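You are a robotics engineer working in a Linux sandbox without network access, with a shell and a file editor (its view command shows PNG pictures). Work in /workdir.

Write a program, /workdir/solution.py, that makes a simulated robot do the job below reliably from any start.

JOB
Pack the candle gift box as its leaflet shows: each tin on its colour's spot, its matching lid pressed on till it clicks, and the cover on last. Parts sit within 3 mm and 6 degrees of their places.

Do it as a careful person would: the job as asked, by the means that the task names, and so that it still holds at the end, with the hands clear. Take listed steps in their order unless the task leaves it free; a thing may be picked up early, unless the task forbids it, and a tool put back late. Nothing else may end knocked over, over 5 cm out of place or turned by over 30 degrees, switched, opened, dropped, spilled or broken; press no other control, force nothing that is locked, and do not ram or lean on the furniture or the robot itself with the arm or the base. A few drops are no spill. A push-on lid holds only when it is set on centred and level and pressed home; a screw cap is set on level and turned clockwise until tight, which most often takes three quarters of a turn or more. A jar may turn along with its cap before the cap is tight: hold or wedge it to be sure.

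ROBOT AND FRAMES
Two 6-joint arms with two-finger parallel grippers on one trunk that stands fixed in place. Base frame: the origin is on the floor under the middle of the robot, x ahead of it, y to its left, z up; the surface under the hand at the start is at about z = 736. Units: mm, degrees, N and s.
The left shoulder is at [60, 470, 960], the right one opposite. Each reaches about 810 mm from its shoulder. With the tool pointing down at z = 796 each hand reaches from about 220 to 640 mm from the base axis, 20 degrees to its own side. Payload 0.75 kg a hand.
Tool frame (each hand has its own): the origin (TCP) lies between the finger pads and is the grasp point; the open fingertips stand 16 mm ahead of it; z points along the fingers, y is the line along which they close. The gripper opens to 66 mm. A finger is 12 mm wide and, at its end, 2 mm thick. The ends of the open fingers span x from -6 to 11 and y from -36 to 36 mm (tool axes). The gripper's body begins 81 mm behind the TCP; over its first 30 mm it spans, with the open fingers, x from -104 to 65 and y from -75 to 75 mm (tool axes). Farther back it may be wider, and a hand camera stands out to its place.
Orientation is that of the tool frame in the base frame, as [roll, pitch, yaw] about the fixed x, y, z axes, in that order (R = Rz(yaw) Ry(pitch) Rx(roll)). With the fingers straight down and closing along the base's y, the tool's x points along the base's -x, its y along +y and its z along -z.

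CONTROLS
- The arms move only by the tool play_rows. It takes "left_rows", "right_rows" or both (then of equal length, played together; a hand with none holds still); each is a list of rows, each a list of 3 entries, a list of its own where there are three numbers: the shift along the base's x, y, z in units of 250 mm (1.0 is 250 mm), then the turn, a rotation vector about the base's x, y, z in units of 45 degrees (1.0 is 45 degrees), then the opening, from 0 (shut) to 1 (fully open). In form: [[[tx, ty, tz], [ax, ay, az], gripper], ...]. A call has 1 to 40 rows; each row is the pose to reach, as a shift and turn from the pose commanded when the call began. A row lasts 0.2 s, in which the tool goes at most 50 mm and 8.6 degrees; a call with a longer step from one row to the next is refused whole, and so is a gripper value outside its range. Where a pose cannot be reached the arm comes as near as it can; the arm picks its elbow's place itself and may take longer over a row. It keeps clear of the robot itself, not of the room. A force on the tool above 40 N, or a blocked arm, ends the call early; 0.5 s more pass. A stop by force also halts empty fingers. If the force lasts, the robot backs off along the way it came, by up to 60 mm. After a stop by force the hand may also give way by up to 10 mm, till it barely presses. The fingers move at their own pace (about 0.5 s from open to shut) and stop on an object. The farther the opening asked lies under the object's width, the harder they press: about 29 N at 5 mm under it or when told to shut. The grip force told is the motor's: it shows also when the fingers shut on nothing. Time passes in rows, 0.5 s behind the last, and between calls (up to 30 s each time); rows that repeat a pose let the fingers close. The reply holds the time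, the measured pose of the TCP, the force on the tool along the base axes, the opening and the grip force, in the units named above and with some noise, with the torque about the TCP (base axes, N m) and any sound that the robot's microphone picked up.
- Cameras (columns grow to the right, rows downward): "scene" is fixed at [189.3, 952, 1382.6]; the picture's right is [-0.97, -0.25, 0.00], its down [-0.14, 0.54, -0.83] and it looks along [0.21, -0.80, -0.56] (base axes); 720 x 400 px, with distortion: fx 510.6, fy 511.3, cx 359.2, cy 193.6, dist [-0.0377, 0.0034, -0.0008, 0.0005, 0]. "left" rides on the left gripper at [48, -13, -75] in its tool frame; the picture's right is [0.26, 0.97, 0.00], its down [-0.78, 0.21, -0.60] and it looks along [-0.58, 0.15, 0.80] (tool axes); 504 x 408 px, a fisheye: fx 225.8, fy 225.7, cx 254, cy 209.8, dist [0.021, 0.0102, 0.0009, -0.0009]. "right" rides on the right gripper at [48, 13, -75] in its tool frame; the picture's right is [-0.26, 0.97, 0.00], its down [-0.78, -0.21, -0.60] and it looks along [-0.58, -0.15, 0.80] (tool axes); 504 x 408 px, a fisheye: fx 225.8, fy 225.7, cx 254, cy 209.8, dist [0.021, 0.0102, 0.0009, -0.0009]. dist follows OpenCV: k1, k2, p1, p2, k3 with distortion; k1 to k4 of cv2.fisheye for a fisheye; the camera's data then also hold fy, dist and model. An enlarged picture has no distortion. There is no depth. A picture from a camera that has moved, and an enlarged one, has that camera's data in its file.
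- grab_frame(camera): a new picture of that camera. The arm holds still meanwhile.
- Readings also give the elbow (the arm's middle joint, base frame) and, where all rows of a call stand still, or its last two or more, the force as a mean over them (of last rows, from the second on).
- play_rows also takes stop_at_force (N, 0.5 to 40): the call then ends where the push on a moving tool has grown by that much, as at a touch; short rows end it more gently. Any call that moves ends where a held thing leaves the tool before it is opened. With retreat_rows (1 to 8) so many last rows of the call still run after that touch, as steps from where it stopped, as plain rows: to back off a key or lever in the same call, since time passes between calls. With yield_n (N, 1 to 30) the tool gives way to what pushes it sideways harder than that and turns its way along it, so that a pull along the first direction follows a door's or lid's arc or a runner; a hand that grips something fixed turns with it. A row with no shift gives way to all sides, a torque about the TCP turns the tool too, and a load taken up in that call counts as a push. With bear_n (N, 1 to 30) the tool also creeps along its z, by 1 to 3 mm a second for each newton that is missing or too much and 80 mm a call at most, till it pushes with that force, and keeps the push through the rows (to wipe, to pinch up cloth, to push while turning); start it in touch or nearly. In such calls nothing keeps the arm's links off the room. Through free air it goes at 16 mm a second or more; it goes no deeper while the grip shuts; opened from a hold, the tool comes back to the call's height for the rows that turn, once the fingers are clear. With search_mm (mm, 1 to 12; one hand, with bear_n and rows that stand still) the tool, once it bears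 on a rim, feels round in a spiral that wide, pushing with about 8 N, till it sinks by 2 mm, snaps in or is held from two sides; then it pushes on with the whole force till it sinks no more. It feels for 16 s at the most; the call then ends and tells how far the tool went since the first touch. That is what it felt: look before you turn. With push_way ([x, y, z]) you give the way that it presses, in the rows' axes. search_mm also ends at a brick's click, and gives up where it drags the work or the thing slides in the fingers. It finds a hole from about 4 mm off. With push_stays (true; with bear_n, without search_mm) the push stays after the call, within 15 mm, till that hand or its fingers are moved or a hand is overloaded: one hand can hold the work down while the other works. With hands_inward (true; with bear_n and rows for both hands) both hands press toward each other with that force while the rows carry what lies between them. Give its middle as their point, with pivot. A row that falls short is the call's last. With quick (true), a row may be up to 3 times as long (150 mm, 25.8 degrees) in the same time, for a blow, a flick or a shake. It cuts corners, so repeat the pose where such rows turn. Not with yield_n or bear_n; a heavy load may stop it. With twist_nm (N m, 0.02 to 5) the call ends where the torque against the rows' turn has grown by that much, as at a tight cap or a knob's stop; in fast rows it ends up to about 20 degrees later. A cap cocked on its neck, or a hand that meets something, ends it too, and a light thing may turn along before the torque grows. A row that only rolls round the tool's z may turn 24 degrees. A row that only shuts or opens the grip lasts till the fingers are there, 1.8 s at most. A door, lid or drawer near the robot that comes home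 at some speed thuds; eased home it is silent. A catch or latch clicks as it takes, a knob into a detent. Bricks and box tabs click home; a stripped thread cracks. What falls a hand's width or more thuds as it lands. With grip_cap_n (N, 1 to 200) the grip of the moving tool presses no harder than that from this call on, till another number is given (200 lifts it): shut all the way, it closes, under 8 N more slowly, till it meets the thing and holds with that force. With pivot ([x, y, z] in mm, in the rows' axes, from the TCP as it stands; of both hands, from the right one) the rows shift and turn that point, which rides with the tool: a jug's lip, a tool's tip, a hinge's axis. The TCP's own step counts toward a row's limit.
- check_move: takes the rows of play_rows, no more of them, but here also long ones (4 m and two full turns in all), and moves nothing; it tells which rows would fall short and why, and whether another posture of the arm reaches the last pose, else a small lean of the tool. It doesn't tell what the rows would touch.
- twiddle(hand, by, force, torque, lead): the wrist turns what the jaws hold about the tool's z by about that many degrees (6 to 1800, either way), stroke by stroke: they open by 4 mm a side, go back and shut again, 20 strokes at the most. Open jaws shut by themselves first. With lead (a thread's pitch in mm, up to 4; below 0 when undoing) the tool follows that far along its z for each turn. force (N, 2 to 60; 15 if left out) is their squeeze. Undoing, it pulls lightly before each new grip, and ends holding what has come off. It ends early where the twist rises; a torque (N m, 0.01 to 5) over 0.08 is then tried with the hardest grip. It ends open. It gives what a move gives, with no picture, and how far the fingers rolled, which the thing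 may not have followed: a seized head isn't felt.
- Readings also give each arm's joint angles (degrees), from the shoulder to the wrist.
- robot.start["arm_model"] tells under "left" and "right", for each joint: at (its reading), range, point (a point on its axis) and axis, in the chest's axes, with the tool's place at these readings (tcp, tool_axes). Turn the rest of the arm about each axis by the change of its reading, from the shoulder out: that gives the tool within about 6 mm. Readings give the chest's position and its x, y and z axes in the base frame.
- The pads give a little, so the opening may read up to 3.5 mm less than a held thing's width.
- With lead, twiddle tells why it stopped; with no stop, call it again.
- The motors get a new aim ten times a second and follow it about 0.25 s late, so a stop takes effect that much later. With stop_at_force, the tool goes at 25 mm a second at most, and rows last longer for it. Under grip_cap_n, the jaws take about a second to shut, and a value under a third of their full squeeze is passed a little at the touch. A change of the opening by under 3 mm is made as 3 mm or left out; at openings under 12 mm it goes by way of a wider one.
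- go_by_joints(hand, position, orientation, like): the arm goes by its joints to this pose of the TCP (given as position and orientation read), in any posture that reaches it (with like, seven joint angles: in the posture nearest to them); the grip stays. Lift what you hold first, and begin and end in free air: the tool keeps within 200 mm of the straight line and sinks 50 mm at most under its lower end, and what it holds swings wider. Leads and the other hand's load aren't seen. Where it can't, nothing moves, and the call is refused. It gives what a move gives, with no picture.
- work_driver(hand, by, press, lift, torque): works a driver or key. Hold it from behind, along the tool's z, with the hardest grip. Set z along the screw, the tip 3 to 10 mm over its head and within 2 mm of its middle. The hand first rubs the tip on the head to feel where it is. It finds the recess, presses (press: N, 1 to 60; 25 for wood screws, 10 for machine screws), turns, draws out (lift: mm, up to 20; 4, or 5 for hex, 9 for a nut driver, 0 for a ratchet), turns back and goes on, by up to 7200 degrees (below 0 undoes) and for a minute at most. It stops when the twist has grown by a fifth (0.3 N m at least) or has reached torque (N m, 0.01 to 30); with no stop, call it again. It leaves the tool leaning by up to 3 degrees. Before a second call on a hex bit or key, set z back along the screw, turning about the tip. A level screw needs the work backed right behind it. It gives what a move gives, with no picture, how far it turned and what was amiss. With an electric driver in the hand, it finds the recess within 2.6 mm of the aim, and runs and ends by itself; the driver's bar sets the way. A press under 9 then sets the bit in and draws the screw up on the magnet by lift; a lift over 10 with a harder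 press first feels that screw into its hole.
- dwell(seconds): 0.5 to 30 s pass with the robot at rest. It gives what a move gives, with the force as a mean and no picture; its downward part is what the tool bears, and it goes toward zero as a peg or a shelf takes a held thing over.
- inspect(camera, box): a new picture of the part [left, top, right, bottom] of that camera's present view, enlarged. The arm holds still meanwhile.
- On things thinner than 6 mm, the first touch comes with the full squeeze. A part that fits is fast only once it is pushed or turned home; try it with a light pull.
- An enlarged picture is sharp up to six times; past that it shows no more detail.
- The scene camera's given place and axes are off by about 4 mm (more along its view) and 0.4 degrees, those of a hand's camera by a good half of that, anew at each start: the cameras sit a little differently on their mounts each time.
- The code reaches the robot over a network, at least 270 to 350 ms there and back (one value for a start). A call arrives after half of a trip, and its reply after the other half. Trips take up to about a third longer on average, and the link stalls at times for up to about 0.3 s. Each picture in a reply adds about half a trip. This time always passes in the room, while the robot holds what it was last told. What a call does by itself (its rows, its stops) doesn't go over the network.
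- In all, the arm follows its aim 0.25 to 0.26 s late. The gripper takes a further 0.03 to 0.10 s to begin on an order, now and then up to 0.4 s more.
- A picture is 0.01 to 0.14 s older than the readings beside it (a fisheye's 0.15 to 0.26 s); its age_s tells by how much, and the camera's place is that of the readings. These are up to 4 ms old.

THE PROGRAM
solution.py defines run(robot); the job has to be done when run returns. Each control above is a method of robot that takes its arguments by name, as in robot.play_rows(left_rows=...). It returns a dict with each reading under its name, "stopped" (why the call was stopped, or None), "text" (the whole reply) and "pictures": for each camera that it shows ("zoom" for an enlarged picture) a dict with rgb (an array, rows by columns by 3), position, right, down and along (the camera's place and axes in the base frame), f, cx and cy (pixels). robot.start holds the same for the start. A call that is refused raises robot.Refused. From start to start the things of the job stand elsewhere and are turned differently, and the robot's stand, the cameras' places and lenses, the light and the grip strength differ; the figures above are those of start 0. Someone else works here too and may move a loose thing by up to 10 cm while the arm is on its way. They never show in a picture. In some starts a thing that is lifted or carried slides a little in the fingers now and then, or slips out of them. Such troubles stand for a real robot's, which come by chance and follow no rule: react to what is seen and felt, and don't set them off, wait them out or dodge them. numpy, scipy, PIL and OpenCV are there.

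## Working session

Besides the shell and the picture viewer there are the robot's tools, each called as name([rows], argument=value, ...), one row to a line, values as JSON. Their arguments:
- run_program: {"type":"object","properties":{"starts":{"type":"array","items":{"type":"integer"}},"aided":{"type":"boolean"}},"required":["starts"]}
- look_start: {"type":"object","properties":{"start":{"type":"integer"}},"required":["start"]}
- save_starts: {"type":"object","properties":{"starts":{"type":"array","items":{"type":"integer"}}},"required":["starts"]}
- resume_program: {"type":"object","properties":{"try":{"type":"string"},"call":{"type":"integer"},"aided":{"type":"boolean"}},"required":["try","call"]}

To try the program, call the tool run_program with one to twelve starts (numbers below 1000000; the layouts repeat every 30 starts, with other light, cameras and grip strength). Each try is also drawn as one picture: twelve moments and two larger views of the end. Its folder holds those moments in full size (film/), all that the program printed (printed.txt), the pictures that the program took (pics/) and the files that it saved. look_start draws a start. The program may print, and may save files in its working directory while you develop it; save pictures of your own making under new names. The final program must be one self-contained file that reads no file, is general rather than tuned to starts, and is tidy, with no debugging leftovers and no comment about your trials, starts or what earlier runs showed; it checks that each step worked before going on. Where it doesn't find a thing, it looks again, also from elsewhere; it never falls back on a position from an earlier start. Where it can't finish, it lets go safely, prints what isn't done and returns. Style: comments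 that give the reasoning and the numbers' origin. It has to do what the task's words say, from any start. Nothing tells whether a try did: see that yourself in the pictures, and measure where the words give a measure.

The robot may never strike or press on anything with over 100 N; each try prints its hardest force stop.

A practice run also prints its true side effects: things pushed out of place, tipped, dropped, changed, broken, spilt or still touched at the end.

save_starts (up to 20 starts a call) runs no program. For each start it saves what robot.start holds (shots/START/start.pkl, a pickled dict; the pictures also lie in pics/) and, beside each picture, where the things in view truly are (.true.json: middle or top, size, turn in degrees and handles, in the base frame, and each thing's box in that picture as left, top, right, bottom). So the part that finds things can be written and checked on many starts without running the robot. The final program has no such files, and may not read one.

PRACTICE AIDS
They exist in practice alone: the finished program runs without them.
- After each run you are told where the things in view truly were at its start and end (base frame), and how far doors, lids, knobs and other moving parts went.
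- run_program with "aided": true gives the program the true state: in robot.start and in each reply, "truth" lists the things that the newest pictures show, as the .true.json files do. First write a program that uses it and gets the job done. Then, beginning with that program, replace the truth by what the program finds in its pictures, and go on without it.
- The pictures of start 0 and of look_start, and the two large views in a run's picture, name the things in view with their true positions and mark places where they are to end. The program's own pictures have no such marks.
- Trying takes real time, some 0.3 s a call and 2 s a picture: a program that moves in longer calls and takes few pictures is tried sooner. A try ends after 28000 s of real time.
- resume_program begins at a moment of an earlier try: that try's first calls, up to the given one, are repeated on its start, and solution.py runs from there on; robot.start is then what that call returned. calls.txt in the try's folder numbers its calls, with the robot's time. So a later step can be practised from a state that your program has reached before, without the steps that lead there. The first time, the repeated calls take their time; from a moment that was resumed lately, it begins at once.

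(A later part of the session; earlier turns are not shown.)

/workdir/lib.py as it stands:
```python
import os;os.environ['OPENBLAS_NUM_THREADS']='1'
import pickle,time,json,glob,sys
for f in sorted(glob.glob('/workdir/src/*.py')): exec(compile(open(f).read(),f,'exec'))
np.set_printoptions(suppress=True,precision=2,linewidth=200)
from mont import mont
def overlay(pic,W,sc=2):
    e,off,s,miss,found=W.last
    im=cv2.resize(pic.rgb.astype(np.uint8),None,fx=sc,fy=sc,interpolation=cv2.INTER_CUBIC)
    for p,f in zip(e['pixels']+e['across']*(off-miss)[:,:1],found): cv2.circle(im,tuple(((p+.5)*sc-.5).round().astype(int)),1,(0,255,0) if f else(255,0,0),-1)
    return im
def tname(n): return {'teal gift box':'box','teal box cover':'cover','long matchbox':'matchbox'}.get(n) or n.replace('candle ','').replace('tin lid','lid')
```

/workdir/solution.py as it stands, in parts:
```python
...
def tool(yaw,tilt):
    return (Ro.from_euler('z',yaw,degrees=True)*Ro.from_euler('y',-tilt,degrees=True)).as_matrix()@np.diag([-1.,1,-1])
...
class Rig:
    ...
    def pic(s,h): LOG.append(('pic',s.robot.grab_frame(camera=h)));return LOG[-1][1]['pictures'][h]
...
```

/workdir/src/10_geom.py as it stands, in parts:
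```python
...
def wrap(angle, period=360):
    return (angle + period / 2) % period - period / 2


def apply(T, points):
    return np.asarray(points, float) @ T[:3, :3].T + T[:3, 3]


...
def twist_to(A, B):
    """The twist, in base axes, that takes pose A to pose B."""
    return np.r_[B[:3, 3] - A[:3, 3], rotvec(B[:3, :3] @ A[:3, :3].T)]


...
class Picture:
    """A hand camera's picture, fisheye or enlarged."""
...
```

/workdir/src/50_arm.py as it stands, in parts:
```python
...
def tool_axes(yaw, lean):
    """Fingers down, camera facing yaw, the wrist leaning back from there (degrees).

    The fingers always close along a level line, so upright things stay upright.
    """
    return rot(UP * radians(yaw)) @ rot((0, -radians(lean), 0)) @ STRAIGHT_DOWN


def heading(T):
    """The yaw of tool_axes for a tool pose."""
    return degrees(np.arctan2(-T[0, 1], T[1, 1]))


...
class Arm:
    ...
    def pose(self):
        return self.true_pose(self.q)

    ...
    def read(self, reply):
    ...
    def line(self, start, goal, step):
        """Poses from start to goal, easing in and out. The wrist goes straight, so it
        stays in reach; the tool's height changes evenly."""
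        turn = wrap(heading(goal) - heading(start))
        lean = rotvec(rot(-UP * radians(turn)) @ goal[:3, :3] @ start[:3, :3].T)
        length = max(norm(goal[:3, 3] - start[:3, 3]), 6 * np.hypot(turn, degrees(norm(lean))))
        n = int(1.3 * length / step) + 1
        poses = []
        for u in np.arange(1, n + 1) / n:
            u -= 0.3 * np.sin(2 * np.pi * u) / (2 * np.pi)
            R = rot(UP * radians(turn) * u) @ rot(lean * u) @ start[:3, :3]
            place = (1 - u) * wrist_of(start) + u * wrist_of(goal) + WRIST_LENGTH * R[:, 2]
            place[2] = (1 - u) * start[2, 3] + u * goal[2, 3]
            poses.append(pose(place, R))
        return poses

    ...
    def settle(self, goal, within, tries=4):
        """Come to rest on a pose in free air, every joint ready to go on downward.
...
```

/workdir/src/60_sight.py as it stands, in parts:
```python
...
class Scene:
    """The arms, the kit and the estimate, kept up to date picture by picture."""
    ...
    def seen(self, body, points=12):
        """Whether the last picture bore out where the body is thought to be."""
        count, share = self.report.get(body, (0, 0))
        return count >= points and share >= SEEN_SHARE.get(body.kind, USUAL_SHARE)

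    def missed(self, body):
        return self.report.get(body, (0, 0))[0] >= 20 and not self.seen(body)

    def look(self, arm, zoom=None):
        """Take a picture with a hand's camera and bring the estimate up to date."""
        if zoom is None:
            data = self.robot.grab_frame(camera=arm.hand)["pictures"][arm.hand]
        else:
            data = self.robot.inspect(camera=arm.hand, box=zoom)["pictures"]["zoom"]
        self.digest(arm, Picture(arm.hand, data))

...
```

```bash
cd /workdir && cat src/60_sight.py; cat solution.py | head -120
```

```text
# ---------------------------------------------------------------- seeing

MAP_STEP = 3.0                              # mm a cell of the search maps
MAP_LOW, MAP_HIGH = (120, -620), (920, 720)  # all that either arm can reach
# A thing counts as seen when this share of its foretold edges is there. Tins mirror
# and carry print, and card differs little from the wooden rack, so less is asked of them.
SEEN_SHARE = {"tin": 0.5, "lid": 0.65, "divider": 0.3, "leaflet": 0.4}
USUAL_SHARE = 0.55


def paint_maps(picture):
    hue, saturation, value = cv2.split(cv2.cvtColor(
        cv2.GaussianBlur(picture.rgb / 255, (0, 0), 0.8), cv2.COLOR_RGB2HSV))
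    return {name: ((hue - h0) % 360 <= h1 - h0) & (saturation >= s0) & (saturation <= s1)
            & (value >= v0) & (value <= v1 + 0.01) for name, (h0, h1, s0, s1, v0, v1) in HUES.items()}


class Search:
    """Looks for things anywhere on the table in one picture, by their paints."""

    def __init__(self, world, picture, camera):
        self.world, self.picture, self.camera = world, picture, camera
        self.paints, self.layers, self.maps = paint_maps(picture), {}, {}
        rows, columns = picture.rgb.shape[:2]
        pixels = np.stack(np.meshgrid(np.arange(1, columns, 3), np.arange(1, rows, 3)), -1)
        rays = picture.rays(pixels).reshape(-1, 3) @ camera[:3, :3].T
        bare = (world.cast(camera[:3, 3], rays)[1] == PAINT["table"]).all(1)
        bare = bare.reshape(pixels.shape[:2]) & picture.shows(pixels)
        # What the fingers or known things hide counts neither for nor against.
        self.open = cv2.resize(bare.astype(np.float32), (columns, rows), interpolation=cv2.INTER_NEAREST)
        self.cells = np.stack(np.meshgrid(*(np.arange(a, b, MAP_STEP) for a, b in zip(MAP_LOW, MAP_HIGH)),
                                          indexing="ij"), -1)

    def map(self, paint, z):
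        """Seen from above at a height: 1 where the paint is, -1 where not, 0 if hidden."""
        if z not in self.layers:
            points = np.dstack([self.cells, np.full(self.cells.shape[:2], self.world.table.local[2, 3] + z)])
            pixels = self.picture.project(apply(inv(self.camera), points))
            way = unit(points - self.camera[:3, 3])
            pixels[way[..., 2] > -0.36] = -9    # too flat a view to place a thing by
            self.layers[z] = pixels.astype(np.float32)
        if (paint, z) not in self.maps:
            votes = (2 * self.paints[paint] - 1).astype(np.float32) * self.open
            self.maps[paint, z] = np.pad(cv2.remap(votes, self.layers[z], None, cv2.INTER_LINEAR), 70)
        return self.maps[paint, z]

    def candidates(self, body, yaws, count):
        """The best places for a body, as (score, pose on the table)."""
        groups, (nx, ny) = probes(body.kind, body.colour), self.cells.shape[:2]
        scores = np.zeros((len(yaws), nx, ny), np.float32)
        for score, yaw in zip(scores, yaws):
            for paint, sign, points in groups:
                steps = (apply(flat(0, 0, 0, yaw), points)[:, :2] / MAP_STEP).round().astype(int) + 70
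                votes = sum(self.map(paint, z)[i:i + nx, j:j + ny] for (i, j), z in zip(steps, points[:, 2]))
                score += votes * (sign / len(points) / len(groups))
            score[:] = cv2.GaussianBlur(score, (0, 0), 0.8)
        found = []
        for _ in range(count):
            k, i, j = np.unravel_index(scores.argmax(), scores.shape)
            if scores[k, i, j] < 0.5:
                break
            found.append((scores[k, i, j], flat(*self.cells[i, j], 0, yaws[k])))
            scores[:, norm(self.cells - self.cells[i, j], axis=2) < 40] = 0
        return found

    def likeness(self, body, local):
        """How well a drawing of a round thing at about this pose fits the picture."""
        ghost = Body(body.name, body.solids, self.world.table, local)
        middle = apply(inv(self.camera) @ ghost.pose, ghost.middle)
        half = int(42 * self.picture.focal[0] / norm(middle)) + 4
        span = np.arange(-half, half + 1)
        pixels = self.picture.project(middle) + np.stack(np.meshgrid(span, span), -1)
        inner = pixels[4:-4, 4:-4]
        rays = self.picture.rays(inner).reshape(-1, 3) @ self.camera[:3, :3].T
        paint = self.world.cast(self.camera[:3, 3], rays, [ghost])[1].reshape(*inner.shape[:2], 4)
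        drawn = cv2.GaussianBlur((paint[..., :3] @ FEATURES).astype(np.float32), (0, 0), 1.0)
        return cv2.matchTemplate(self.picture.colours(pixels) @ FEATURES, drawn, cv2.TM_CCOEFF_NORMED).max()

    def find(self, body, twin=None):
        """A pose for the body, or None. Its twin is the tin or lid of the same colour."""
        if twin is None:
            # The rack and the leaflet face the robot; the others may lie any way round.
            reach = {"box": 180, "leaflet": 24}.get(body.kind, 90)
            found = self.candidates(body, np.arange(-reach, reach, 4.0) - 90, 1)
            return found[0][1] if found else None
        best, eye = (0.72, None), self.camera[:3, 3] - self.world.table.local[:3, 3]
        for _, local in self.candidates(body, [0.0], 3):
            # The twin's top, on the same line of sight, must explain the picture less well.
            ray = local[:3, 3] + UP * body.high[2] - eye
            other = eye + ray * (twin.high[2] - eye[2]) / ray[2]
            fit = self.likeness(body, local)
            if fit > max(best[0], self.likeness(twin, flat(*other[:2]))):
                best = (fit, local)
        return best[1]


class Scene:
    """The arms, the kit and the estimate, kept up to date picture by picture."""

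    def __init__(self, robot):
        self.robot, self.world = robot, World()
        self.table = self.world.table
        self.arms = {hand: Arm(robot, self.world, hand) for hand in HANDS}
        self.things = []
        self.box = self.thing("box", "box", box_solids())
        self.cover = self.thing("cover", "cover", cover_solids())
        self.leaflet = self.thing("leaflet", "leaflet", leaflet_solids())
        self.rack = self.thing("rack", "rack", rack_solids())
        self.matchbox = self.thing("matchbox", "matchbox", matchbox_solids())
        self.lids = {c: self.thing(c + " lid", "lid", [Drum(LID_RADIUS, (0, LID_HEIGHT), c)], c)
                     for c in COLOURS}
        self.tins = {c: self.thing(c + " tin", "tin", tin_solids(c), c) for c in COLOURS}
        short = divider_solids(SHORT_HALF, [0], (14, DIVIDER_HEIGHT))
        self.dividers = [
            self.thing("long divider", "divider", divider_solids(LONG_HALF, both(PITCH / 2), (0, 13.5))),
            self.thing("first short divider", "divider", short),
            self.thing("second short divider", "divider", short)]
        self.report = {}

    def thing(self, name, kind, solids, colour=None):
        body = self.world.add(name, solids, self.table, np.eye(4), np.zeros(6))
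        body.kind, body.colour, body.known = kind, colour, False
        self.things.append(body)
        return body

    def twin(self, body):
        return {"tin": self.lids, "lid": self.tins}.get(body.kind, {}).get(body.colour)

    def seen(self, body, points=12):
        """Whether the last picture bore out where the body is thought to be."""
        count, share = self.report.get(body, (0, 0))
        return count >= points and share >= SEEN_SHARE.get(body.kind, USUAL_SHARE)

    def missed(self, body):
        return self.report.get(body, (0, 0))[0] >= 20 and not self.seen(body)

    def look(self, arm, zoom=None):
        """Take a picture with a hand's camera and bring the estimate up to date."""
        if zoom is None:
            data = self.robot.grab_frame(camera=arm.hand)["pictures"][arm.hand]
        else:
            data = self.robot.inspect(camera=arm.hand, box=zoom)["pictures"]["zoom"]
        self.digest(arm, Picture(arm.hand, data))

    def digest(self, arm, picture):
        world = self.world
        arm.refine(picture.read @ inv(arm.mount))
        # The arm model is good to about this much, and loose things may have been nudged.
        for each in self.arms.values():
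            world.put(each.tool, each, spread(0.2, 0.2, 0.2, 0.06, 0.06, 0.06), np.eye(4))
        for body in self.things:
            if body.known and body.parent is self.table:
                world.loosen(body, spread(0.15, 0.15, 0, 0, 0, 0.05))
        before = world.snapshot()
        self.report = world.observe(picture, arm.lens)
        wanted = [b for b in self.things if b.kind != "divider"
                  and (not b.known or b.parent is self.table and self.missed(b))]
        # Big things first: they steady the estimate, and they hide the spots and the
        # drawings that could be taken for tins or lids.
        places = {}
        for group in ([b for b in wanted if not b.colour], [b for b in wanted if b.colour]):
            if group:
                self.seek(arm, picture, group, places, before)
        for body in wanted:
            body.astray = self.missed(body)
        for body in self.things:
            if self.seen(body):
                body.astray = False

    def seek(self, arm, picture, group, places, before):
        """Search for these bodies, and fit the picture again with those that prove true."""
        world = self.world
        old = {body: self.report.get(body, (0, 0))[1] for body in group}
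        now = world.snapshot()
        for body in group:
            body.known = False
        search = Search(world, picture, arm.lens.pose)
        fresh = {body: search.find(body, self.twin(body)) for body in group}
        fresh = {body: inv(arm.lens.pose) @ self.table.pose @ local
                 for body, local in fresh.items() if local is not None}
        world.restore(now)
        while fresh:
            world.restore(before)
            for body, in_view in {**places, **fresh}.items():
                self.introduce(body, arm.lens.pose, in_view)
            report = world.observe(picture, arm.lens)
            false = [b for b in fresh if report.get(b, (0, 0))[0] < 12 or report[b][1]
                     < max(old[b] + 0.1, SEEN_SHARE.get(b.kind, USUAL_SHARE))]
            if not false:
                self.report = report
                places.update(fresh)
                return
            for body in false:
                del fresh[body]
        world.restore(now)

    def introduce(self, body, camera, in_view):
        """Stand a body on the table where the camera's line of sight to its top leads."""
        T, top = inv(self.table.pose) @ camera @ in_view, probes(body.kind, body.colour)[0][2].mean(0)
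        eye = apply(inv(self.table.pose), camera[:3, 3])
        ray = apply(T, top) - eye
        place = eye + ray * (top[2] - eye[2]) / ray[2] - apply(flat(0, 0, 0, yaw_of(T)), top)
        self.world.put(body, self.table, spread(4, 4, 0, 0, 0, 0 if body.colour else 2.5),
                       flat(*place[:2], 0, yaw_of(T)))
        if body is self.rack:
            for divider, y in zip(self.dividers, RACK_SLOTS):
                if not divider.known:
                    self.world.put(divider, body, spread(0.7, 0.3, 0.2, 1, 0, 0.1), flat(0, y, RACK_FLOOR))


import numpy as np, cv2, pickle
from scipy.spatial.transform import Rotation as Ro
from scipy.optimize import least_squares
from scipy import ndimage as ndi
np.set_printoptions(suppress=True,precision=2,linewidth=200)
def rv(w): return cv2.Rodrigues(np.asarray(w,float))[0]
def lg(R): return Ro.from_matrix(R).as_rotvec()
def TT(R=np.eye(3),p=(0,0,0)):
    T=np.eye(4);T[:3,:3]=R;T[:3,3]=p;return T
def ap(T,P): return np.asarray(P,float)@T[:3,:3].T+T[:3,3]
inv=np.linalg.inv
def v2T(v): return TT(rv(v[3:6]),v[:3])
def T2v(T): return np.r_[T[:3,3],lg(T[:3,:3])]
def show(T): v=T2v(T); return np.r_[v[:3],np.degrees(v[3:])]
def camT(p):
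    R=np.c_[p['right'],p['down'],p['along']];U,_,V=np.linalg.svd(R);return TT(U@V,p['position'])
def toolT(r,h): return TT(Ro.from_euler('xyz',r[h+'_orientation'],degrees=True).as_matrix(),r[h+'_position'])
def proj(p,X):
    X=np.asarray(X,float);x,y,z=X[...,0],X[...,1],X[...,2]
    f=p['f'];fy=p.get('fy',f)
    if p.get('model')=='fisheye':
        r=np.hypot(x,y)+1e-12;t=np.arctan2(r,z);k=p['dist'];t2=t*t
        s=t*(1+t2*(k[0]+t2*(k[1]+t2*(k[2]+t2*k[3]))))/r
        return np.stack([f*s*x+p['cx'],fy*s*y+p['cy']],-1)
    a,b=x/z,y/z
    if 'dist' in p:
        k1,k2,p1,p2,k3=p['dist'];r2=a*a+b*b;s=1+r2*(k1+r2*(k2+r2*k3))
        a,b=a*s+2*p1*a*b+p2*(r2+2*a*a),b*s+p1*(r2+2*b*b)+2*p2*a*b
    return np.stack([f*a+p['cx'],fy*b+p['cy']],-1)
def rays(p,uv):
    uv=np.asarray(uv,float);a=(uv[...,0]-p['cx'])/p['f'];b=(uv[...,1]-p['cy'])/p.get('fy',p['f'])
    if p.get('model')=='fisheye':
        d=np.hypot(a,b)+1e-12;t=d.copy();k=p['dist']
        for _ in range(12): t2=t*t;t=d/(1+t2*(k[0]+t2*(k[1]+t2*(k[2]+t2*k[3]))))
        return np.stack([np.sin(t)*a/d,np.sin(t)*b/d,np.cos(t)],-1)
    v=np.stack([a,b,np.ones_like(a)],-1);return v/np.linalg.norm(v,axis=-1,keepdims=True)
def onplane(p,T,uv,z):
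    d=rays(p,uv)@T[:3,:3].T;return T[:3,3]+d*((z-T[2,3])/d[...,2])[...,None]
def samp(img,uv):
    sh=uv.shape[:-1];m=uv.reshape(-1,2)
    return np.stack([ndi.map_coordinates(img[...,c],[m[:,1],m[:,0]],order=1,mode='nearest') for c in range(3)],-1).reshape(*sh,3)
HUE=dict(purple=272,pink=335,yellow=47,green=128,blue=218,orange=24)
# box frame: x along length toward pocket, y toward the leaflet
SP=dict(purple=(-1,1),pink=(0,1),yellow=(1,1),green=(-1,-1),blue=(0,-1),orange=(1,-1))
def spot_fit(p,T0,px=60,py=60,rad=17,it=(30,15,6,3,3),x0=-13,z=2):
    """T0: camera in box frame. returns T, edge data"""
    img=p['rgb'].astype(np.float32);hsv=cv2.cvtColor(cv2.GaussianBlur(img/255,(0,0),1),cv2.COLOR_RGB2HSV)
    C={c:np.array([x0+px*i,py/2*j,z]) for c,(i,j) in SP.items()}
    E={}
    for c in C:
        m=(abs((hsv[...,0]-HUE[c]+180)%360-180)<(11 if c in('yellow','orange') else 22))&(hsv[...,1]>(.22 if c=='pink' else .36))&(hsv[...,2]>.2)
        n,L,st,ce=cv2.connectedComponentsWithStats(m.astype(np.uint8))
        best=None
        for k in range(1,n):
            if st[k,4]<60: continue
            d=np.linalg.norm(onplane(p,T0,ce[k],z)-C[c])
            if d<35 and (best is None or st[k,4]>best[0]): best=(st[k,4],k)
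        if not best: continue
        k=best[1];ct=max(cv2.findContours((L==k).astype(np.uint8),0,1)[0],key=len)[:,0].astype(float)
        ct=ct[::max(1,len(ct)//60)]
        nr=ct-ce[k];nr/=np.linalg.norm(nr,axis=1,keepdims=True)+1e-9
        s=np.arange(-4,4.01,.25);P=samp(img,ct[:,None]+nr[:,None]*s[:,None])
        a,b=P[:,:3].mean(1),P[:,-3:].mean(1)
        ok=(b.min(1)>90)&(b.min(1)>.7*b.max(1))&(b.min(1)>a.min(1)+25)
        f=((P-a[:,None])*(b-a)[:,None]).sum(2)/(((b-a)**2).sum(1)[:,None]+1e-6)
        off=4.125-f.sum(1)*.25
        if ok.sum()>15:E[c]=(ct+nr*off[:,None])[ok]
    if len(E)<4: return None,E,9
    def res(v):
        T=T0@v2T(v);return np.concatenate([np.linalg.norm(onplane(p,T,E[c],z)-C[c],axis=1)-v[6] for c in E])
    def res0(v):
        T=T0@v2T(v);return np.r_[np.concatenate([(onplane(p,T,E[c],z).mean(0)-C[c])[:2] for c in E]),v[:3]*.1,v[3:]*20]
    v=least_squares(res0,np.zeros(6)).x
    s=least_squares(res,np.r_[v,rad],loss='cauchy',f_scale=.2,x_scale=[1,1,1,.01,.01,.01,1])
    return T0@v2T(s.x),E,(np.median(abs(s.fun)),s.x[6])
def boxT(t): return TT(rv([0,0,np.radians(t['yaw'])]),[*t['centre'][:2],t['foot_top_z'][0]])
import json
from PIL import Image
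def loadpic(f):
    p=json.load(open(f+'.json'));p['rgb']=np.array(Image.open(f+'.png').convert('RGB'));return p
def tri(obs):
    A=np.zeros((3,3));b=np.zeros(3)
    for p,T,uv in obs:
        d=T[:3,:3]@rays(p,uv);P=np.eye(3)-np.outer(d,d);A+=P;b+=P@T[:3,3]
    return np.linalg.solve(A,b)
class Kin:
    def __init__(s,start,h):
        m=start['arm_model'][h];k=[0,1,3,4,5,6];c=np.array([0,0,960.])
        s.at=np.radians(m['at'])[k];s.pt=np.array(m['point'])[k]+c;s.ax=np.array(m['axis'])[k];s.ax/=np.linalg.norm(s.ax,axis=1,keepdims=True)
        U,_,V=np.linalg.svd(np.array(m['tool_axes']).T);s.T0=TT(U@V,m['tcp']+c);s.rng=np.radians(m['range'])[k]
    def fk(s,q,full=False):
        T=np.eye(4);P=[];A=[]
        for a,p,d in zip(s.ax,s.pt,q-s.at):
            P.append(ap(T,p));A.append(T[:3,:3]@a);R=rv(a*d);T=T@TT(R,p-R@p)
        T=T@s.T0
        if not full: return T
        P=np.array(P);A=np.array(A)
        return T,np.c_[np.cross(A,T[:3,3]-P),A].T,P,A
    def ik(s,T,q):
        q=q.copy()
        for _ in range(60):
            F,J,_,_=s.fk(q,True);e=np.r_[T[:3,3]-F[:3,3],lg(T[:3,:3]@F[:3,:3].T)]
            if abs(e).max()<1e-6: return q
            d=np.linalg.lstsq(J,e,rcond=None)[0];q+=d*min(1,.25/abs(d).max())
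        return None
def tool(yaw,tilt):
    return (Ro.from_euler('z',yaw,degrees=True)*Ro.from_euler('y',-tilt,degrees=True)).as_matrix()@np.diag([-1.,1,-1])
LOG=[]
class Rig:
    def __init__(s,robot):
        s.robot=robot;LOG.append(('start',robot.start))
        s.T={t['name']:t for t in robot.start['truth']}
        s.K={h:Kin(robot.start,h) for h in('left','right')};s.qc={h:s.K[h].at.copy() for h in s.K}
    def play(s,h,qs,tag='move',g=1,**k):
        K=s.K[h];T0=K.fk(s.qc[h]);rows=[]
        for q in qs:
            F=K.fk(q);rows.append([list((F[:3,3]-T0[:3,3])/250),list(np.degrees(lg(F[:3,:3]@T0[:3,:3].T))/45),g])
        r=s.robot.play_rows(**{h+'_rows':rows},**k);s.qc[h]=qs[-1].copy();r['qc']=s.qc[h];r['h']=h;r['q']=K.ik(toolT(r,h),s.qc[h]);LOG.append((tag,r))
        if r['stopped']: print(r['stopped'])
        return r
```

View /workdir/start0/pics/000_scene.png

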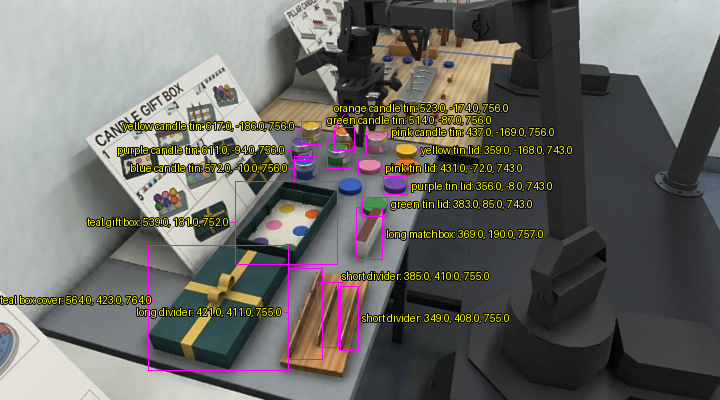

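```bash
cd /workdir && cat mont.py; ls shots/0 shots/0/pics; python -c "
from lib import *
ims=[cv2.imread(f'shots/{s}/pics/000_{h}.png')[...,::-1] for s in (0,3) for h in HANDS]
cv2.imwrite('tmp/v.png',np.vstack([np.hstack(ims[:2]),np.hstack(ims[2:])])[...,::-1])
"; cat shots/0/pics/000_scene.true.json | head -c 1500; ls runs/004_start1 runs/006_start4; cat exp0.py exp.py
```

```text
import sys
from PIL import Image
def mont(files,out,cols,rot=0,scale=1):
    ims=[Image.open(f).convert('RGB') if isinstance(f,str) else Image.fromarray(f) for f in files]
    if rot: ims=[i.rotate(rot,expand=True) for i in ims]
    if scale!=1: ims=[i.resize((int(i.width*scale),int(i.height*scale)),Image.LANCZOS) for i in ims]
    w=max(i.width for i in ims);h=max(i.height for i in ims)
    rows=(len(ims)+cols-1)//cols
    M=Image.new('RGB',(w*cols,h*rows))
    for k,i in enumerate(ims): M.paste(i,(k%cols*w,k//cols*h))
    M.save(out)
if __name__=='__main__':
    mont(sys.argv[5:],sys.argv[1],int(sys.argv[2]),int(sys.argv[3]),float(sys.argv[4]))
shots/0:
pics
start.pkl

shots/0/pics:
000_left.json
000_left.png
000_left.true.json
000_right.json
000_right.png
000_right.true.json
000_scene.json
000_scene.png
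000_scene.true.json
{"time_s": 0.0, "things": [{"name": "teal gift box", "centre": [539.0, 181.0, 752.0], "size": [212.0, 125.0, 33.0], "yaw": -95.0, "tilt": 0, "foot_top_z": [736.0, 769.0], "box": [235, 181, 337, 264]}, {"name": "long divider", "centre": [421.0, 411.0, 755.0], "size": [177.0, 3.0, 28.0], "yaw": -88.0, "tilt": 0, "foot_top_z": [741.0, 769.0], "box": [288, 268, 322, 359]}, {"name": "short divider", "centre": [385.0, 410.0, 755.0], "size": [117.0, 3.0, 28.0], "yaw": -88.0, "tilt": 0, "foot_top_z": [741.0, 769.0], "box": [317, 282, 338, 347]}, {"name": "short divider", "centre": [349.0, 408.0, 755.0], "size": [117.0, 3.0, 28.0], "yaw": -88.0, "tilt": 0, "foot_top_z": [741.0, 769.0], "box": [340, 286, 358, 350]}, {"name": "purple candle tin", "centre": [611.0, -94.0, 756.0], "size": [52.0, 52.0, 42.0], "yaw": -132.0, "tilt": 0, "foot_top_z": [736.0, 777.0], "box": [291, 137, 313, 160]}, {"name": "pink candle tin", "centre": [437.0, -169.0, 756.0], "size": [52.0, 52.0, 42.0], "yaw": -105.0, "tilt": 0, "foot_top_z": [736.0, 777.0], "box": [366, 131, 387, 155]}, {"name": "yellow candle tin", "centre": [617.0, -186.0, 756.0], "size": [52.0, 52.0, 42.0], "yaw": -102.0, "tilt": 0, "foot_top_z": [736.0, 777.0], "box": [301, 121, 321, 144]}, {"name": "green candle tin", "centre": [514.0, -87.0, 756.0], "size": [52.0, 52.0, 42.0], "yaw": -93.0, "tilt": 0, "foot_top_z": [736.0, 777.0], "box": [327, 143, 349, 168]}, {"name": "blue candle tin", "centre": [572.0, -10.0, 756.0], "size": [52.0, 52runs/004_start1:
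calls.txt
film
film.png
log.pkl
pics
printed.txt
solution.py

runs/006_start4:
calls.txt
film
film.png
log.pkl
pics
printed.txt
solution.py
LOG=[]
class Rig:
    def __init__(s,robot):
        s.robot=robot;LOG.append(('start',robot.start))
        s.T={t['name']:t for t in robot.start['truth']}
        s.K={h:Kin(robot.start,h) for h in('left','right')};s.qc={h:s.K[h].at.copy() for h in s.K}
    def play(s,h,qs,tag='move',g=1,**k):
        K=s.K[h];T0=K.fk(s.qc[h]);rows=[]
        for q in qs:
            F=K.fk(q);rows.append([list((F[:3,3]-T0[:3,3])/250),list(np.degrees(lg(F[:3,:3]@T0[:3,:3].T))/45),g])
        r=s.robot.play_rows(**{h+'_rows':rows},**k);s.qc[h]=qs[-1].copy();r['qc']=s.qc[h];r['h']=h;r['q']=K.ik(toolT(r,h),s.qc[h]);LOG.append((tag,r))
        if r['stopped']: print(r['stopped'])
        return r
    def go(s,h,p,R,g=1):
        K=s.K[h];T0=K.fk(s.qc[h]);w=lg(R@T0[:3,:3].T);d=p-T0[:3,3];n=int(max(np.linalg.norm(d)/35,np.degrees(np.linalg.norm(w))/8))+1
        qs=[];q=s.qc[h]
        for i in range(1,n+1):
            q=K.ik(TT(rv(w*i/n)@T0[:3,:3],T0[:3,3]+d*i/n),q)
            if q is None or q[2]>np.radians(155): print('no ik');return None
            qs.append(q)
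        return s.play(h,qs+qs[-1:]*3,g=g)
    def pic(s,h): LOG.append(('pic',s.robot.grab_frame(camera=h)));return LOG[-1][1]['pictures'][h]
    def zoom(s,h,b): LOG.append(('zoom',s.robot.inspect(camera=h,box=[int(v) for v in b])))
    def szoom(s,P,w=60):
        p=s.robot.start['pictures']['scene'];u,v=proj(p,ap(inv(camT(p)),P));s.zoom('scene',[max(0,u-w),max(0,v-w*.55),min(720,u+w),min(400,v+w*.55)])
def run(robot):
    R=Rig(robot);T=R.T;C=lambda n:np.array(T[n]['centre'])
    h='left';R.go(h,C('teal gift box')+[-30,30,80],tool(-45,15))
    def rel(d,n,hold=0,w=(0,0,0),tag='x',**k):
        rows=[[list(np.array(d)/250*(i+1)/n),list(np.array(w)/45*(i+1)/n),1] for i in range(n)]
        r=robot.play_rows(left_rows=rows+rows[-1:]*hold,**k);r['q']=R.K[h].ik(toolT(r,h),R.qc[h]);LOG.append((tag,r));return r
    for n in(2,8):
        for i in range(7): rel([0,0,15],3,1,tag='up');rel([0,0,-15],n,2,tag='same%d'%n)
    for i in range(10): rel([.5,0,15],3,1);rel([0,0,-15],8,2,tag='shift')
    rel([0,0,15],3,1)
    for i in range(14): rel([0,0,-2],2,2,tag='stepz')
    for i in range(14): rel([0,0,0],1,2,w=(0,0,.2),tag='yaw')
    for i in range(8): rel([0,0,.01],3,2,tag='tiny')
    for i in range(14): rel([0,-1,0],2,2,tag='stepy')
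    pickle.dump(LOG,open('log.pkl','wb'))
```

View /workdir/tmp/v.png

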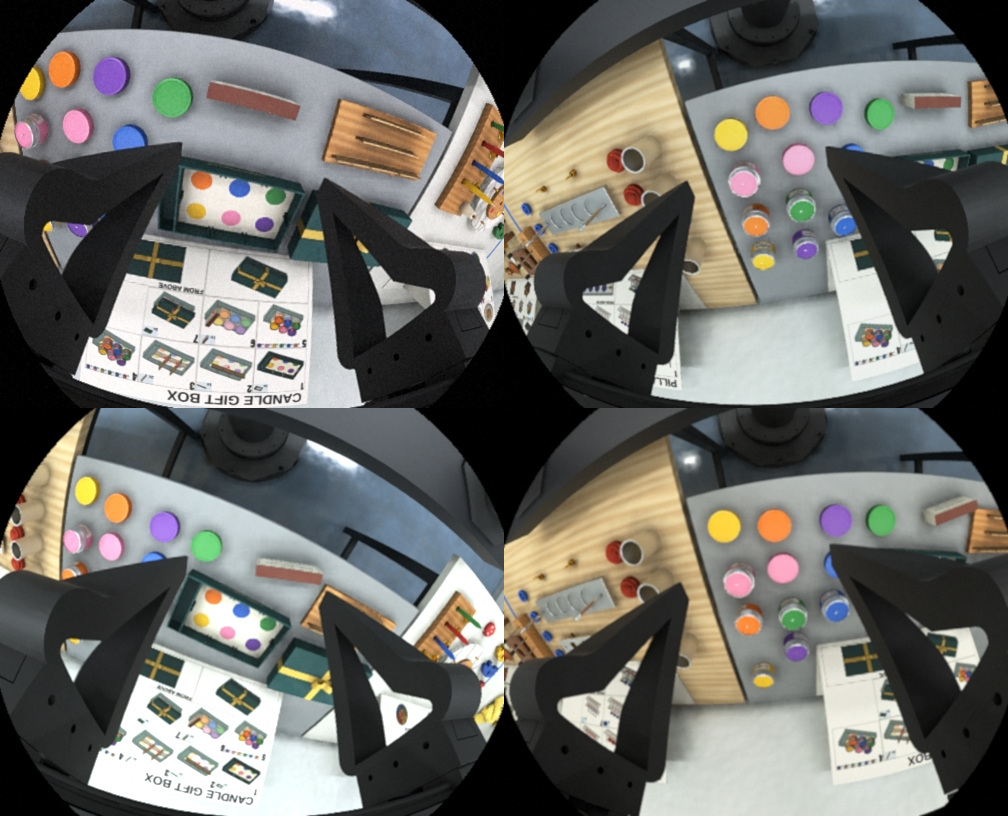

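```bash
cd /workdir && df -h . | tail -1; python -c "
import pickle
L=pickle.load(open('runs/006_start4/log.pkl','rb'))
s=L[0][1]
print(s['arm_model']['left']['range'],s['arm_model']['right']['range'])
r=L[2][1]
print({k:v for k,v in r.items() if k not in('truth',)})
for i in range(20):
    s=pickle.load(open(f'shots/{i}/start.pkl','rb'));print(i,s['left_position'],s['left_orientation'][2],s['right_position'],s['right_orientation'][2])
"; ls runs/004_start1/pics | head; head -5 runs/004_start1/calls.txt | cut -c1-200; du -sh runs
```

```text
/dev/vda        252G  1.7G   80G   3% /
[[-175.0, 175.0], [-104.0, 70.0], [0.0, 0.0], [2.0, 178.0], [-175.0, 175.0], [-105.0, 126.0], [-175.0, 175.0]] [[-175.0, 175.0], [-104.0, 70.0], [0.0, 0.0], [2.0, 178.0], [-175.0, 175.0], [-105.0, 126.0], [-175.0, 175.0]]
{'stopped': None, 'text': "t: 4.2\nleft_position: [404.6, 230.0, 843.8]\nleft_orientation: [-178.8, 13.6, 134.8]\nleft_ft_force: [-1.6, 0.7, -3.3]\nleft_wrist_torque: [-0.05, -0.04, 0.01]\nleft_finger_gap: 65.9\nleft_gripper_force: 0.1\nleft_joint angles: [33.0, 16.9, 0.0, 113.0, 6.6, 37.3, -17.2]\nleft_elbow: [180.9, 392.1, 1229.9]\nright_position: [343.7, -71.2, 985.5]\nright_orientation: [-178.8, -1.0, -179.7]\nright_ft_force: [0.2, -0.4, -0.7]\nright_wrist_torque: [0.03, -0.05, -0.01]\nright_finger_gap: 65.9\nright_gripper_force: 0.0\nright_joint angles: [54.5, 28.4, 0.0, 63.6, 0.2, 89.6, 54.1]\nright_elbow: [173.0, -311.1, 1196.1]\nleft joints allow a turn about the tool's z of: [150.0, -190.0]\nchest position: [-0.1, -0.2, 960.0]\nchest axes: [[1.0, 0.0, 0.0], [0.0, 1.0, 0.0], [0.0, 0.0, 1.0]]", 't': 4.2, 'left_position': [404.6, 230.0, 843.8], 'left_orientation': [-178.8, 13.6, 134.8], 'left_ft_force': [-1.6, 0.7, -3.3], 'left_wrist_torque': [-0.05, -0.04, 0.01], 'left_finger_gap':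 65.9, 'left_gripper_force': 0.1, 'left_joint angles': [33.0, 16.9, 0.0, 113.0, 6.6, 37.3, -17.2], 'left_elbow': [180.9, 392.1, 1229.9], 'right_position': [343.7, -71.2, 985.5], 'right_orientation': [-178.8, -1.0, -179.7], 'right_ft_force': [0.2, -0.4, -0.7], 'right_wrist_torque': [0.03, -0.05, -0.01], 'right_finger_gap': 65.9, 'right_gripper_force': 0.0, 'right_joint angles': [54.5, 28.4, 0.0, 63.6, 0.2, 89.6, 54.1], 'right_elbow': [173.0, -311.1, 1196.1], "left joints allow a turn about the tool's z of": [150.0, -190.0], 'chest position': [-0.1, -0.2, 960.0], 'chest axes': [[1.0, 0.0, 0.0], [0.0, 1.0, 0.0], [0.0, 0.0, 1.0]], 'pictures': {}, 'q': array([ 0.5749923 ,  0.29493688,  1.96958773,  0.11581845,  0.65308771,
       -0.30122255])}
0 [378.7, 175.1, 972.2] 179.8 [336.0, -108.0, 1024.5] -179.8
1 [376.0, 180.6, 974.9] 179.9 [326.2, -135.4, 984.7] -179.7
2 [359.5, 213.6, 1047.4] 179.8 [336.8, -100.9, 998.9] -179.6
3 [326.6, 136.1, 1033.7] 179.8 [331.6, -119.5, 1034.2] -179.7
4 [397.5, 260.0, 1003.7] 179.9 [344.3, -71.3, 985.6] -179.7
5 [364.4, 204.9, 1040.4] 179.8 [266.9, -111.3, 1061.0] -179.8
6 [265.5, 117.7, 1083.8] 179.9 [332.2, -117.6, 1036.2] -179.7
7 [351.1, 227.2, 1067.2] 179.8 [278.3, -75.9, 1070.7] -179.7
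8 [441.7, 338.2, 1032.9] 179.9 [333.9, -113.1, 1001.5] -179.7
9 [387.3, 153.5, 954.4] 179.7 [325.3, -136.2, 1000.8] -179.7
10 [377.0, 266.8, 1056.6] 179.8 [280.2, -67.7, 1035.2] -179.7
11 [313.2, 166.0, 1065.1] 179.9 [333.4, -113.4, 1017.7] -179.6
12 [388.6, 284.5, 1015.0] 179.9 [335.2, -108.9, 1040.7] -179.6
13 [318.8, 153.5, 1038.0] 179.9 [326.2, -134.8, 1020.7] -179.7
14 [421.7, 334.6, 1003.3] 179.8 [335.1, -107.3, 1031.3] -179.7
15 [409.5, 259.8, 998.4] 179.9 [341.8, -84.2, 979.0] -179.7
16 [348.5, 231.2, 1049.9] 179.9 [275.5, -83.4, 1044.6] -179.6
17 [345.9, 71.4, 1022.3] 179.7 [431.0, -365.7, 1018.6] -179.9
18 [265.0, 117.0, 1070.5] 179.8 [333.4, -115.9, 1041.6] -179.7
19 [318.6, 154.6, 1028.2] 179.8 [328.3, -131.0, 1035.0] -179.8
000_left.json
000_left.png
000_right.json
000_right.png
000_scene.json
000_scene.png
004_left.json
004_left.png
006_left.json
006_left.png
1 2.5 s play_rows
2 5.6 s play_rows
3 5.9 s grab_frame
4 7.8 s play_rows
5 8.2 s grab_frame
283M	runs
```

```bash
cd /workdir && cat > build.py <<'EOF'
"""python build.py [final | extra dev files...]"""
import sys,glob,re
final=sys.argv[1:]==['final']
t='\n\n\n'.join(open(f).read().strip('\n') for f in sorted(glob.glob('/workdir/src/*.py')))+'\n'
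if final: t=''.join(l for l in t.splitlines(True) if '# DEV' not in l)
else: t+=''.join('\n\n'+open(f).read() for f in sys.argv[1:]+['/workdir/devtail.py'])
open('/workdir/solution.py','w').write(t)
EOF
cat > devtail.py <<'EOF'
import pickle,time,traceback
np.set_printoptions(suppress=True,precision=2,linewidth=200)
LOG=[];DEV={'t':0,'truth':{},'n':0,'save':True,'out':[]}
def note(*a):
    DEV['out'].append(f"[{len(LOG)-1} {DEV['t']:.0f}s] "+' '.join(f'{x:.2f}' if isinstance(x,float) else str(x) for x in a))
    if not DEV['save']: print(DEV['out'][-1])
def tw(t): return np.r_[t[:3],degrees(t[3:])]
def tname(n): return {'teal gift box':'box','teal box cover':'cover','long matchbox':'matchbox'}.get(n) or n.replace('candle ','').replace('tin lid','lid')
class Logged:
    def __init__(s,robot):
        s.r=robot;s.start=robot.start;s.Refused=robot.Refused;LOG.append(('start',{},robot.start));s.see(robot.start)
    def see(s,r):
        DEV['t']=r.get('t',DEV['t'])
        for t in r.get('truth') or []: DEV['truth'][tname(t['name'])]=t
    def __getattr__(s,n):
        def f(**k):
            try: r=getattr(s.r,n)(**k)
            except s.Refused as e:
                LOG.append((n,k,str(e)));note('REFUSED',e);raise
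            LOG.append((n,k,r));s.see(r)
            if n not in('grab_frame','inspect'):
                x=[l for l in r['text'].split('\n') if not l.startswith(('t:','left_','right_','chest','left joints','right joints'))]
                if x: note('TEXT',x)
            return r
        return f
def overlay(pic,W,sc=2):
    im=cv2.resize(pic.rgb.astype(np.uint8),None,fx=sc,fy=sc,interpolation=cv2.INTER_CUBIC)
    if hasattr(W,'last'):
        e,off,s,miss,found=W.last
        for p,f in zip(e['pixels']+e['across']*(off-miss)[:,:1],found): cv2.circle(im,tuple(((p+.5)*sc-.5).round().astype(int)),1,(0,255,0) if f else(255,0,0),-1)
    return im
_digest=Scene.digest
def digest(S,arm,pic):
    t0=time.time();L=arm.tool.pose;_digest(S,arm,pic);tr=DEV['truth'];DEV['S']=S
    im=overlay(pic,S.world);DEV.setdefault('ov',{})[len(LOG)-1]=cv2.imencode('.jpg',im[...,::-1])[1]
    er={b.name:apply(b.pose,b.middle*(0,0,1))[:2]-tr[b.name]['centre'][:2] for b in S.things if b.known and b.name in tr and S.seen(b)}
    x=''
    if er and 'box' in tr:
        E=np.array(list(er.values()));x=f"err {np.median(E,0).round(1)} spread {norm(E-np.median(E,0),axis=1).max():.1f} dz {S.table.local[2,3]-tr['box']['foot_top_z'][0]:.1f}"
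    note('  look',arm.hand,f'{time.time()-t0:.1f}s jump',tw(twist_to(L,arm.tool.pose)).round(1),x,'missed',[(b.name,S.report[b][0],round(S.report[b][1],2).item()) for b in S.things if S.missed(b)],*(['unknown',u] if (u:=[b.name for b in S.things if not b.known]) else []))
Scene.digest=digest
_run=run
def run(robot):
    try: _run(Logged(robot))
    except Exception: note(traceback.format_exc());print(traceback.format_exc())
    finally:
        if DEV['save']:
            open('notes.txt','w').write('\n'.join(DEV['out'])+'\n');pickle.dump(DEV.get('ov'),open('ov.pkl','wb'))
            for n,k,r in LOG:
                if isinstance(r,dict):
                    for p in r['pictures'].values(): p['rgb']=None
            pickle.dump(LOG,open('log.pkl','wb'))
EOF
python - <<'EOF'
import re
p='/workdir/src/50_arm.py';t=open(p).read()
t=t.replace("turn = wrap(heading(goal) - heading(start))","turn = heading(goal) - heading(start)")
open(p,'w').write(t)
EOF
cat > e1.py <<'EOF'
VIEWS={'left':[(330,330,190,0,10),(370,300,150,-70,15),(380,180,140,-30,25),(400,380,140,45,5),(400,300,120,-20,-5),(400,200,110,-90,20),(380,300,110,0,30)],
 'right':[(330,-250,190,0,10),(400,-200,150,70,15),(430,-60,140,35,25),(440,-230,140,-45,5),(420,-200,120,20,-5),(400,-50,110,90,20),(450,-200,110,0,30)]}
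def run(robot):
    S=Scene(robot)
    for h in HANDS: S.digest(S.arms[h],Picture(h,robot.start['pictures'][h]))
    def go(a,x,y,z,yaw,lean):
        G=pose((x,y,S.table.local[2,3]+z),tool_axes(yaw,lean));a.go(G,rest=3);note('go',a.hand,tw(twist_to(a.pose,G)),degrees(a.trim).round(2).tolist());return G
    go(S.arms['right'],300,-420,220,0,0);S.look(S.arms['right'])
    for h in HANDS:
        a=S.arms[h]
        for v in VIEWS[h]:
            G=go(a,*v);S.look(a)
            if v[2]<125:
                for i in range(3): a.settle(G,.01,1);note('settle',tw(twist_to(a.pose,G)))
        if h=='left': go(a,300,420,220,0,0)
EOF
python build.py e1.py
```

```text
(no output)
```

run_program(starts=[0,3,8], aided=true)

```text
start 0: the program ran to its end; ended at 137 s after 49 calls; force stops 0; side effects: none; picture: runs/007_start0/film.png
truly, at the start (base frame, mm): teal gift box middle [539.0, 181.0, 752.0], turned -95.0 degrees; long divider middle [421.0, 411.0, 755.0], turned -88.0 degrees; short divider middle [385.0, 410.0, 755.0], turned -88.0 degrees; short divider middle [349.0, 408.0, 755.0], turned -88.0 degrees; purple candle tin middle [611.0, -94.0, 756.0], turned -132.0 degrees; pink candle tin middle [437.0, -169.0, 756.0], turned -105.0 degrees; yellow candle tin middle [617.0, -186.0, 756.0], turned -102.0 degrees; green candle tin middle [514.0, -87.0, 756.0], turned -93.0 degrees; blue candle tin middle [572.0, -10.0, 756.0], turned -75.0 degrees; orange candle tin middle [523.0, -174.0, 756.0], turned -47.0 degrees; long matchbox middle [369.0, 190.0, 757.0], turned -94.0 degrees; teal box cover middle [564.0, 423.0, 764.0], turned -92.0 degrees; purple tin lid middle [356.0, -8.0, 743.0], turned -87.0 degrees; pink tin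 lid middle [431.0, -72.0, 743.0], turned -94.0 degrees; yellow tin lid middle [359.0, -168.0, 743.0], turned -85.0 degrees; green tin lid middle [383.0, 85.0, 743.0], turned -95.0 degrees
truly, at the end (base frame, mm): teal gift box middle [539.0, 181.0, 752.0], turned -95.0 degrees; long divider middle [421.0, 411.0, 755.0], turned -88.0 degrees; short divider middle [385.0, 410.0, 755.0], turned -88.0 degrees; short divider middle [349.0, 408.0, 755.0], turned -88.0 degrees; purple candle tin middle [611.0, -94.0, 756.0], turned -132.0 degrees; pink candle tin middle [437.0, -169.0, 756.0], turned -105.0 degrees; yellow candle tin middle [617.0, -186.0, 756.0], turned -102.0 degrees; green candle tin middle [514.0, -87.0, 756.0], turned -93.0 degrees; blue candle tin middle [572.0, -10.0, 756.0], turned -75.0 degrees; orange candle tin middle [523.0, -174.0, 756.0], turned -47.0 degrees; long matchbox middle [369.0, 190.0, 757.0], turned -94.0 degrees; teal box cover middle [564.0, 423.0, 764.0], turned -92.0 degrees; pink tin lid middle [431.0, -72.0, 743.0], turned -94.0 degrees; yellow tin lid middle [359.0, -168.0, 743.0], turned -85.0 degrees; green tin lid middle [383.0, 85.0, 743.0], turned -95.0 degrees; blue tin lid middle [454.0, 22.0, 743.0], turned -94.0 degrees

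start 3: the program ran to its end; ended at 123 s after 49 calls; force stops 0; side effects: none; picture: runs/007_start3/film.png
truly, at the start (base frame, mm): teal gift box middle [522.0, 144.0, 748.0], turned -100.0 degrees; long divider middle [479.0, 384.0, 750.0], turned -96.0 degrees; short divider middle [443.0, 387.0, 750.0], turned -96.0 degrees; short divider middle [407.0, 391.0, 750.0], turned -96.0 degrees; purple candle tin middle [614.0, -130.0, 752.0], turned -136.0 degrees; pink candle tin middle [438.0, -197.0, 752.0], turned -119.0 degrees; yellow candle tin middle [683.0, -220.0, 752.0], turned -92.0 degrees; green candle tin middle [530.0, -122.0, 752.0], turned -85.0 degrees; blue candle tin middle [533.0, -41.0, 752.0], turned -69.0 degrees; orange candle tin middle [522.0, -205.0, 752.0], turned -51.0 degrees; long matchbox middle [382.0, 212.0, 752.0], turned -78.0 degrees; teal box cover middle [593.0, 391.0, 760.0], turned -95.0 degrees; purple tin lid middle [378.0, -15.0, 738.0], turned -86.0 degrees; pink tin lid middle [441.0, -120.0, 738.0], turned -98.0 degrees; yellow tin lid middle [343.0, -194.0, 738.0], turned -88.0 degrees; green tin lid middle [391.0, 67.0, 738.0], turned -103.0 degrees
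truly, at the end (base frame, mm): teal gift box middle [522.0, 144.0, 748.0], turned -100.0 degrees; long divider middle [479.0, 384.0, 750.0], turned -96.0 degrees; short divider middle [443.0, 387.0, 750.0], turned -96.0 degrees; short divider middle [407.0, 391.0, 750.0], turned -96.0 degrees; purple candle tin middle [614.0, -130.0, 752.0], turned -136.0 degrees; pink candle tin middle [438.0, -197.0, 752.0], turned -119.0 degrees; yellow candle tin middle [683.0, -220.0, 752.0], turned -92.0 degrees; green candle tin middle [530.0, -122.0, 752.0], turned -85.0 degrees; blue candle tin middle [533.0, -41.0, 752.0], turned -69.0 degrees; orange candle tin middle [522.0, -205.0, 752.0], turned -51.0 degrees; long matchbox middle [382.0, 212.0, 752.0], turned -78.0 degrees; teal box cover middle [593.0, 391.0, 760.0], turned -95.0 degrees; pink tin lid middle [441.0, -120.0, 738.0], turned -98.0 degrees; yellow tin lid middle [343.0, -194.0, 738.0], turned -88.0 degrees; green tin lid middle [391.0, 67.0, 738.0], turned -103.0 degrees; blue tin lid middle [455.0, -20.0, 738.0], turned -95.0 degrees

start 8: the program ran to its end; ended at 118 s after 49 calls; force stops 0; side effects: none; picture: runs/007_start8/film.png
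truly, at the start (base frame, mm): teal gift box middle [440.0, 207.0, 753.0], turned -84.0 degrees; long divider middle [351.0, 430.0, 756.0], turned -93.0 degrees; short divider middle [315.0, 432.0, 756.0], turned -93.0 degrees; short divider middle [279.0, 434.0, 756.0], turned -93.0 degrees; purple candle tin middle [591.0, -32.0, 758.0], turned -128.0 degrees; pink candle tin middle [412.0, -134.0, 758.0], turned -108.0 degrees; yellow candle tin middle [605.0, -129.0, 758.0], turned -96.0 degrees; green candle tin middle [488.0, -43.0, 758.0], turned -74.0 degrees; blue candle tin middle [482.0, 46.0, 758.0], turned -46.0 degrees; orange candle tin middle [496.0, -127.0, 758.0], turned -40.0 degrees; long matchbox middle [330.0, 220.0, 758.0], turned -81.0 degrees; teal box cover middle [460.0, 470.0, 765.0], turned -85.0 degrees; purple tin lid middle [315.0, 38.0, 744.0], turned -81.0 degrees; pink tin lid middle [399.0, -52.0, 744.0], turned -80.0 degrees; yellow tin lid middle [324.0, -132.0, 744.0], turned -91.0 degrees; green tin lid middle [322.0, 112.0, 744.0], turned -89.0 degrees
truly, at the end (base frame, mm): teal gift box middle [440.0, 207.0, 753.0], turned -84.0 degrees; long divider middle [351.0, 430.0, 756.0], turned -93.0 degrees; short divider middle [315.0, 432.0, 756.0], turned -93.0 degrees; short divider middle [279.0, 434.0, 756.0], turned -93.0 degrees; purple candle tin middle [591.0, -32.0, 758.0], turned -128.0 degrees; pink candle tin middle [412.0, -134.0, 758.0], turned -108.0 degrees; yellow candle tin middle [605.0, -129.0, 758.0], turned -96.0 degrees; green candle tin middle [488.0, -43.0, 758.0], turned -74.0 degrees; blue candle tin middle [482.0, 46.0, 758.0], turned -46.0 degrees; orange candle tin middle [496.0, -127.0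, 758.0], turned -40.0 degrees; long matchbox middle [330.0, 220.0, 758.0], turned -81.0 degrees; teal box cover middle [460.0, 470.0, 765.0], turned -85.0 degrees; purple tin lid middle [315.0, 38.0, 744.0], turned -81.0 degrees; pink tin lid middle [399.0, -52.0, 744.0], turned -80.0 degrees; yellow tin lid middle [324.0, -132.0, 744.0], turned -91.0 degrees; green tin lid middle [322.0, 112.0, 744.0], turned -89.0 degrees
```

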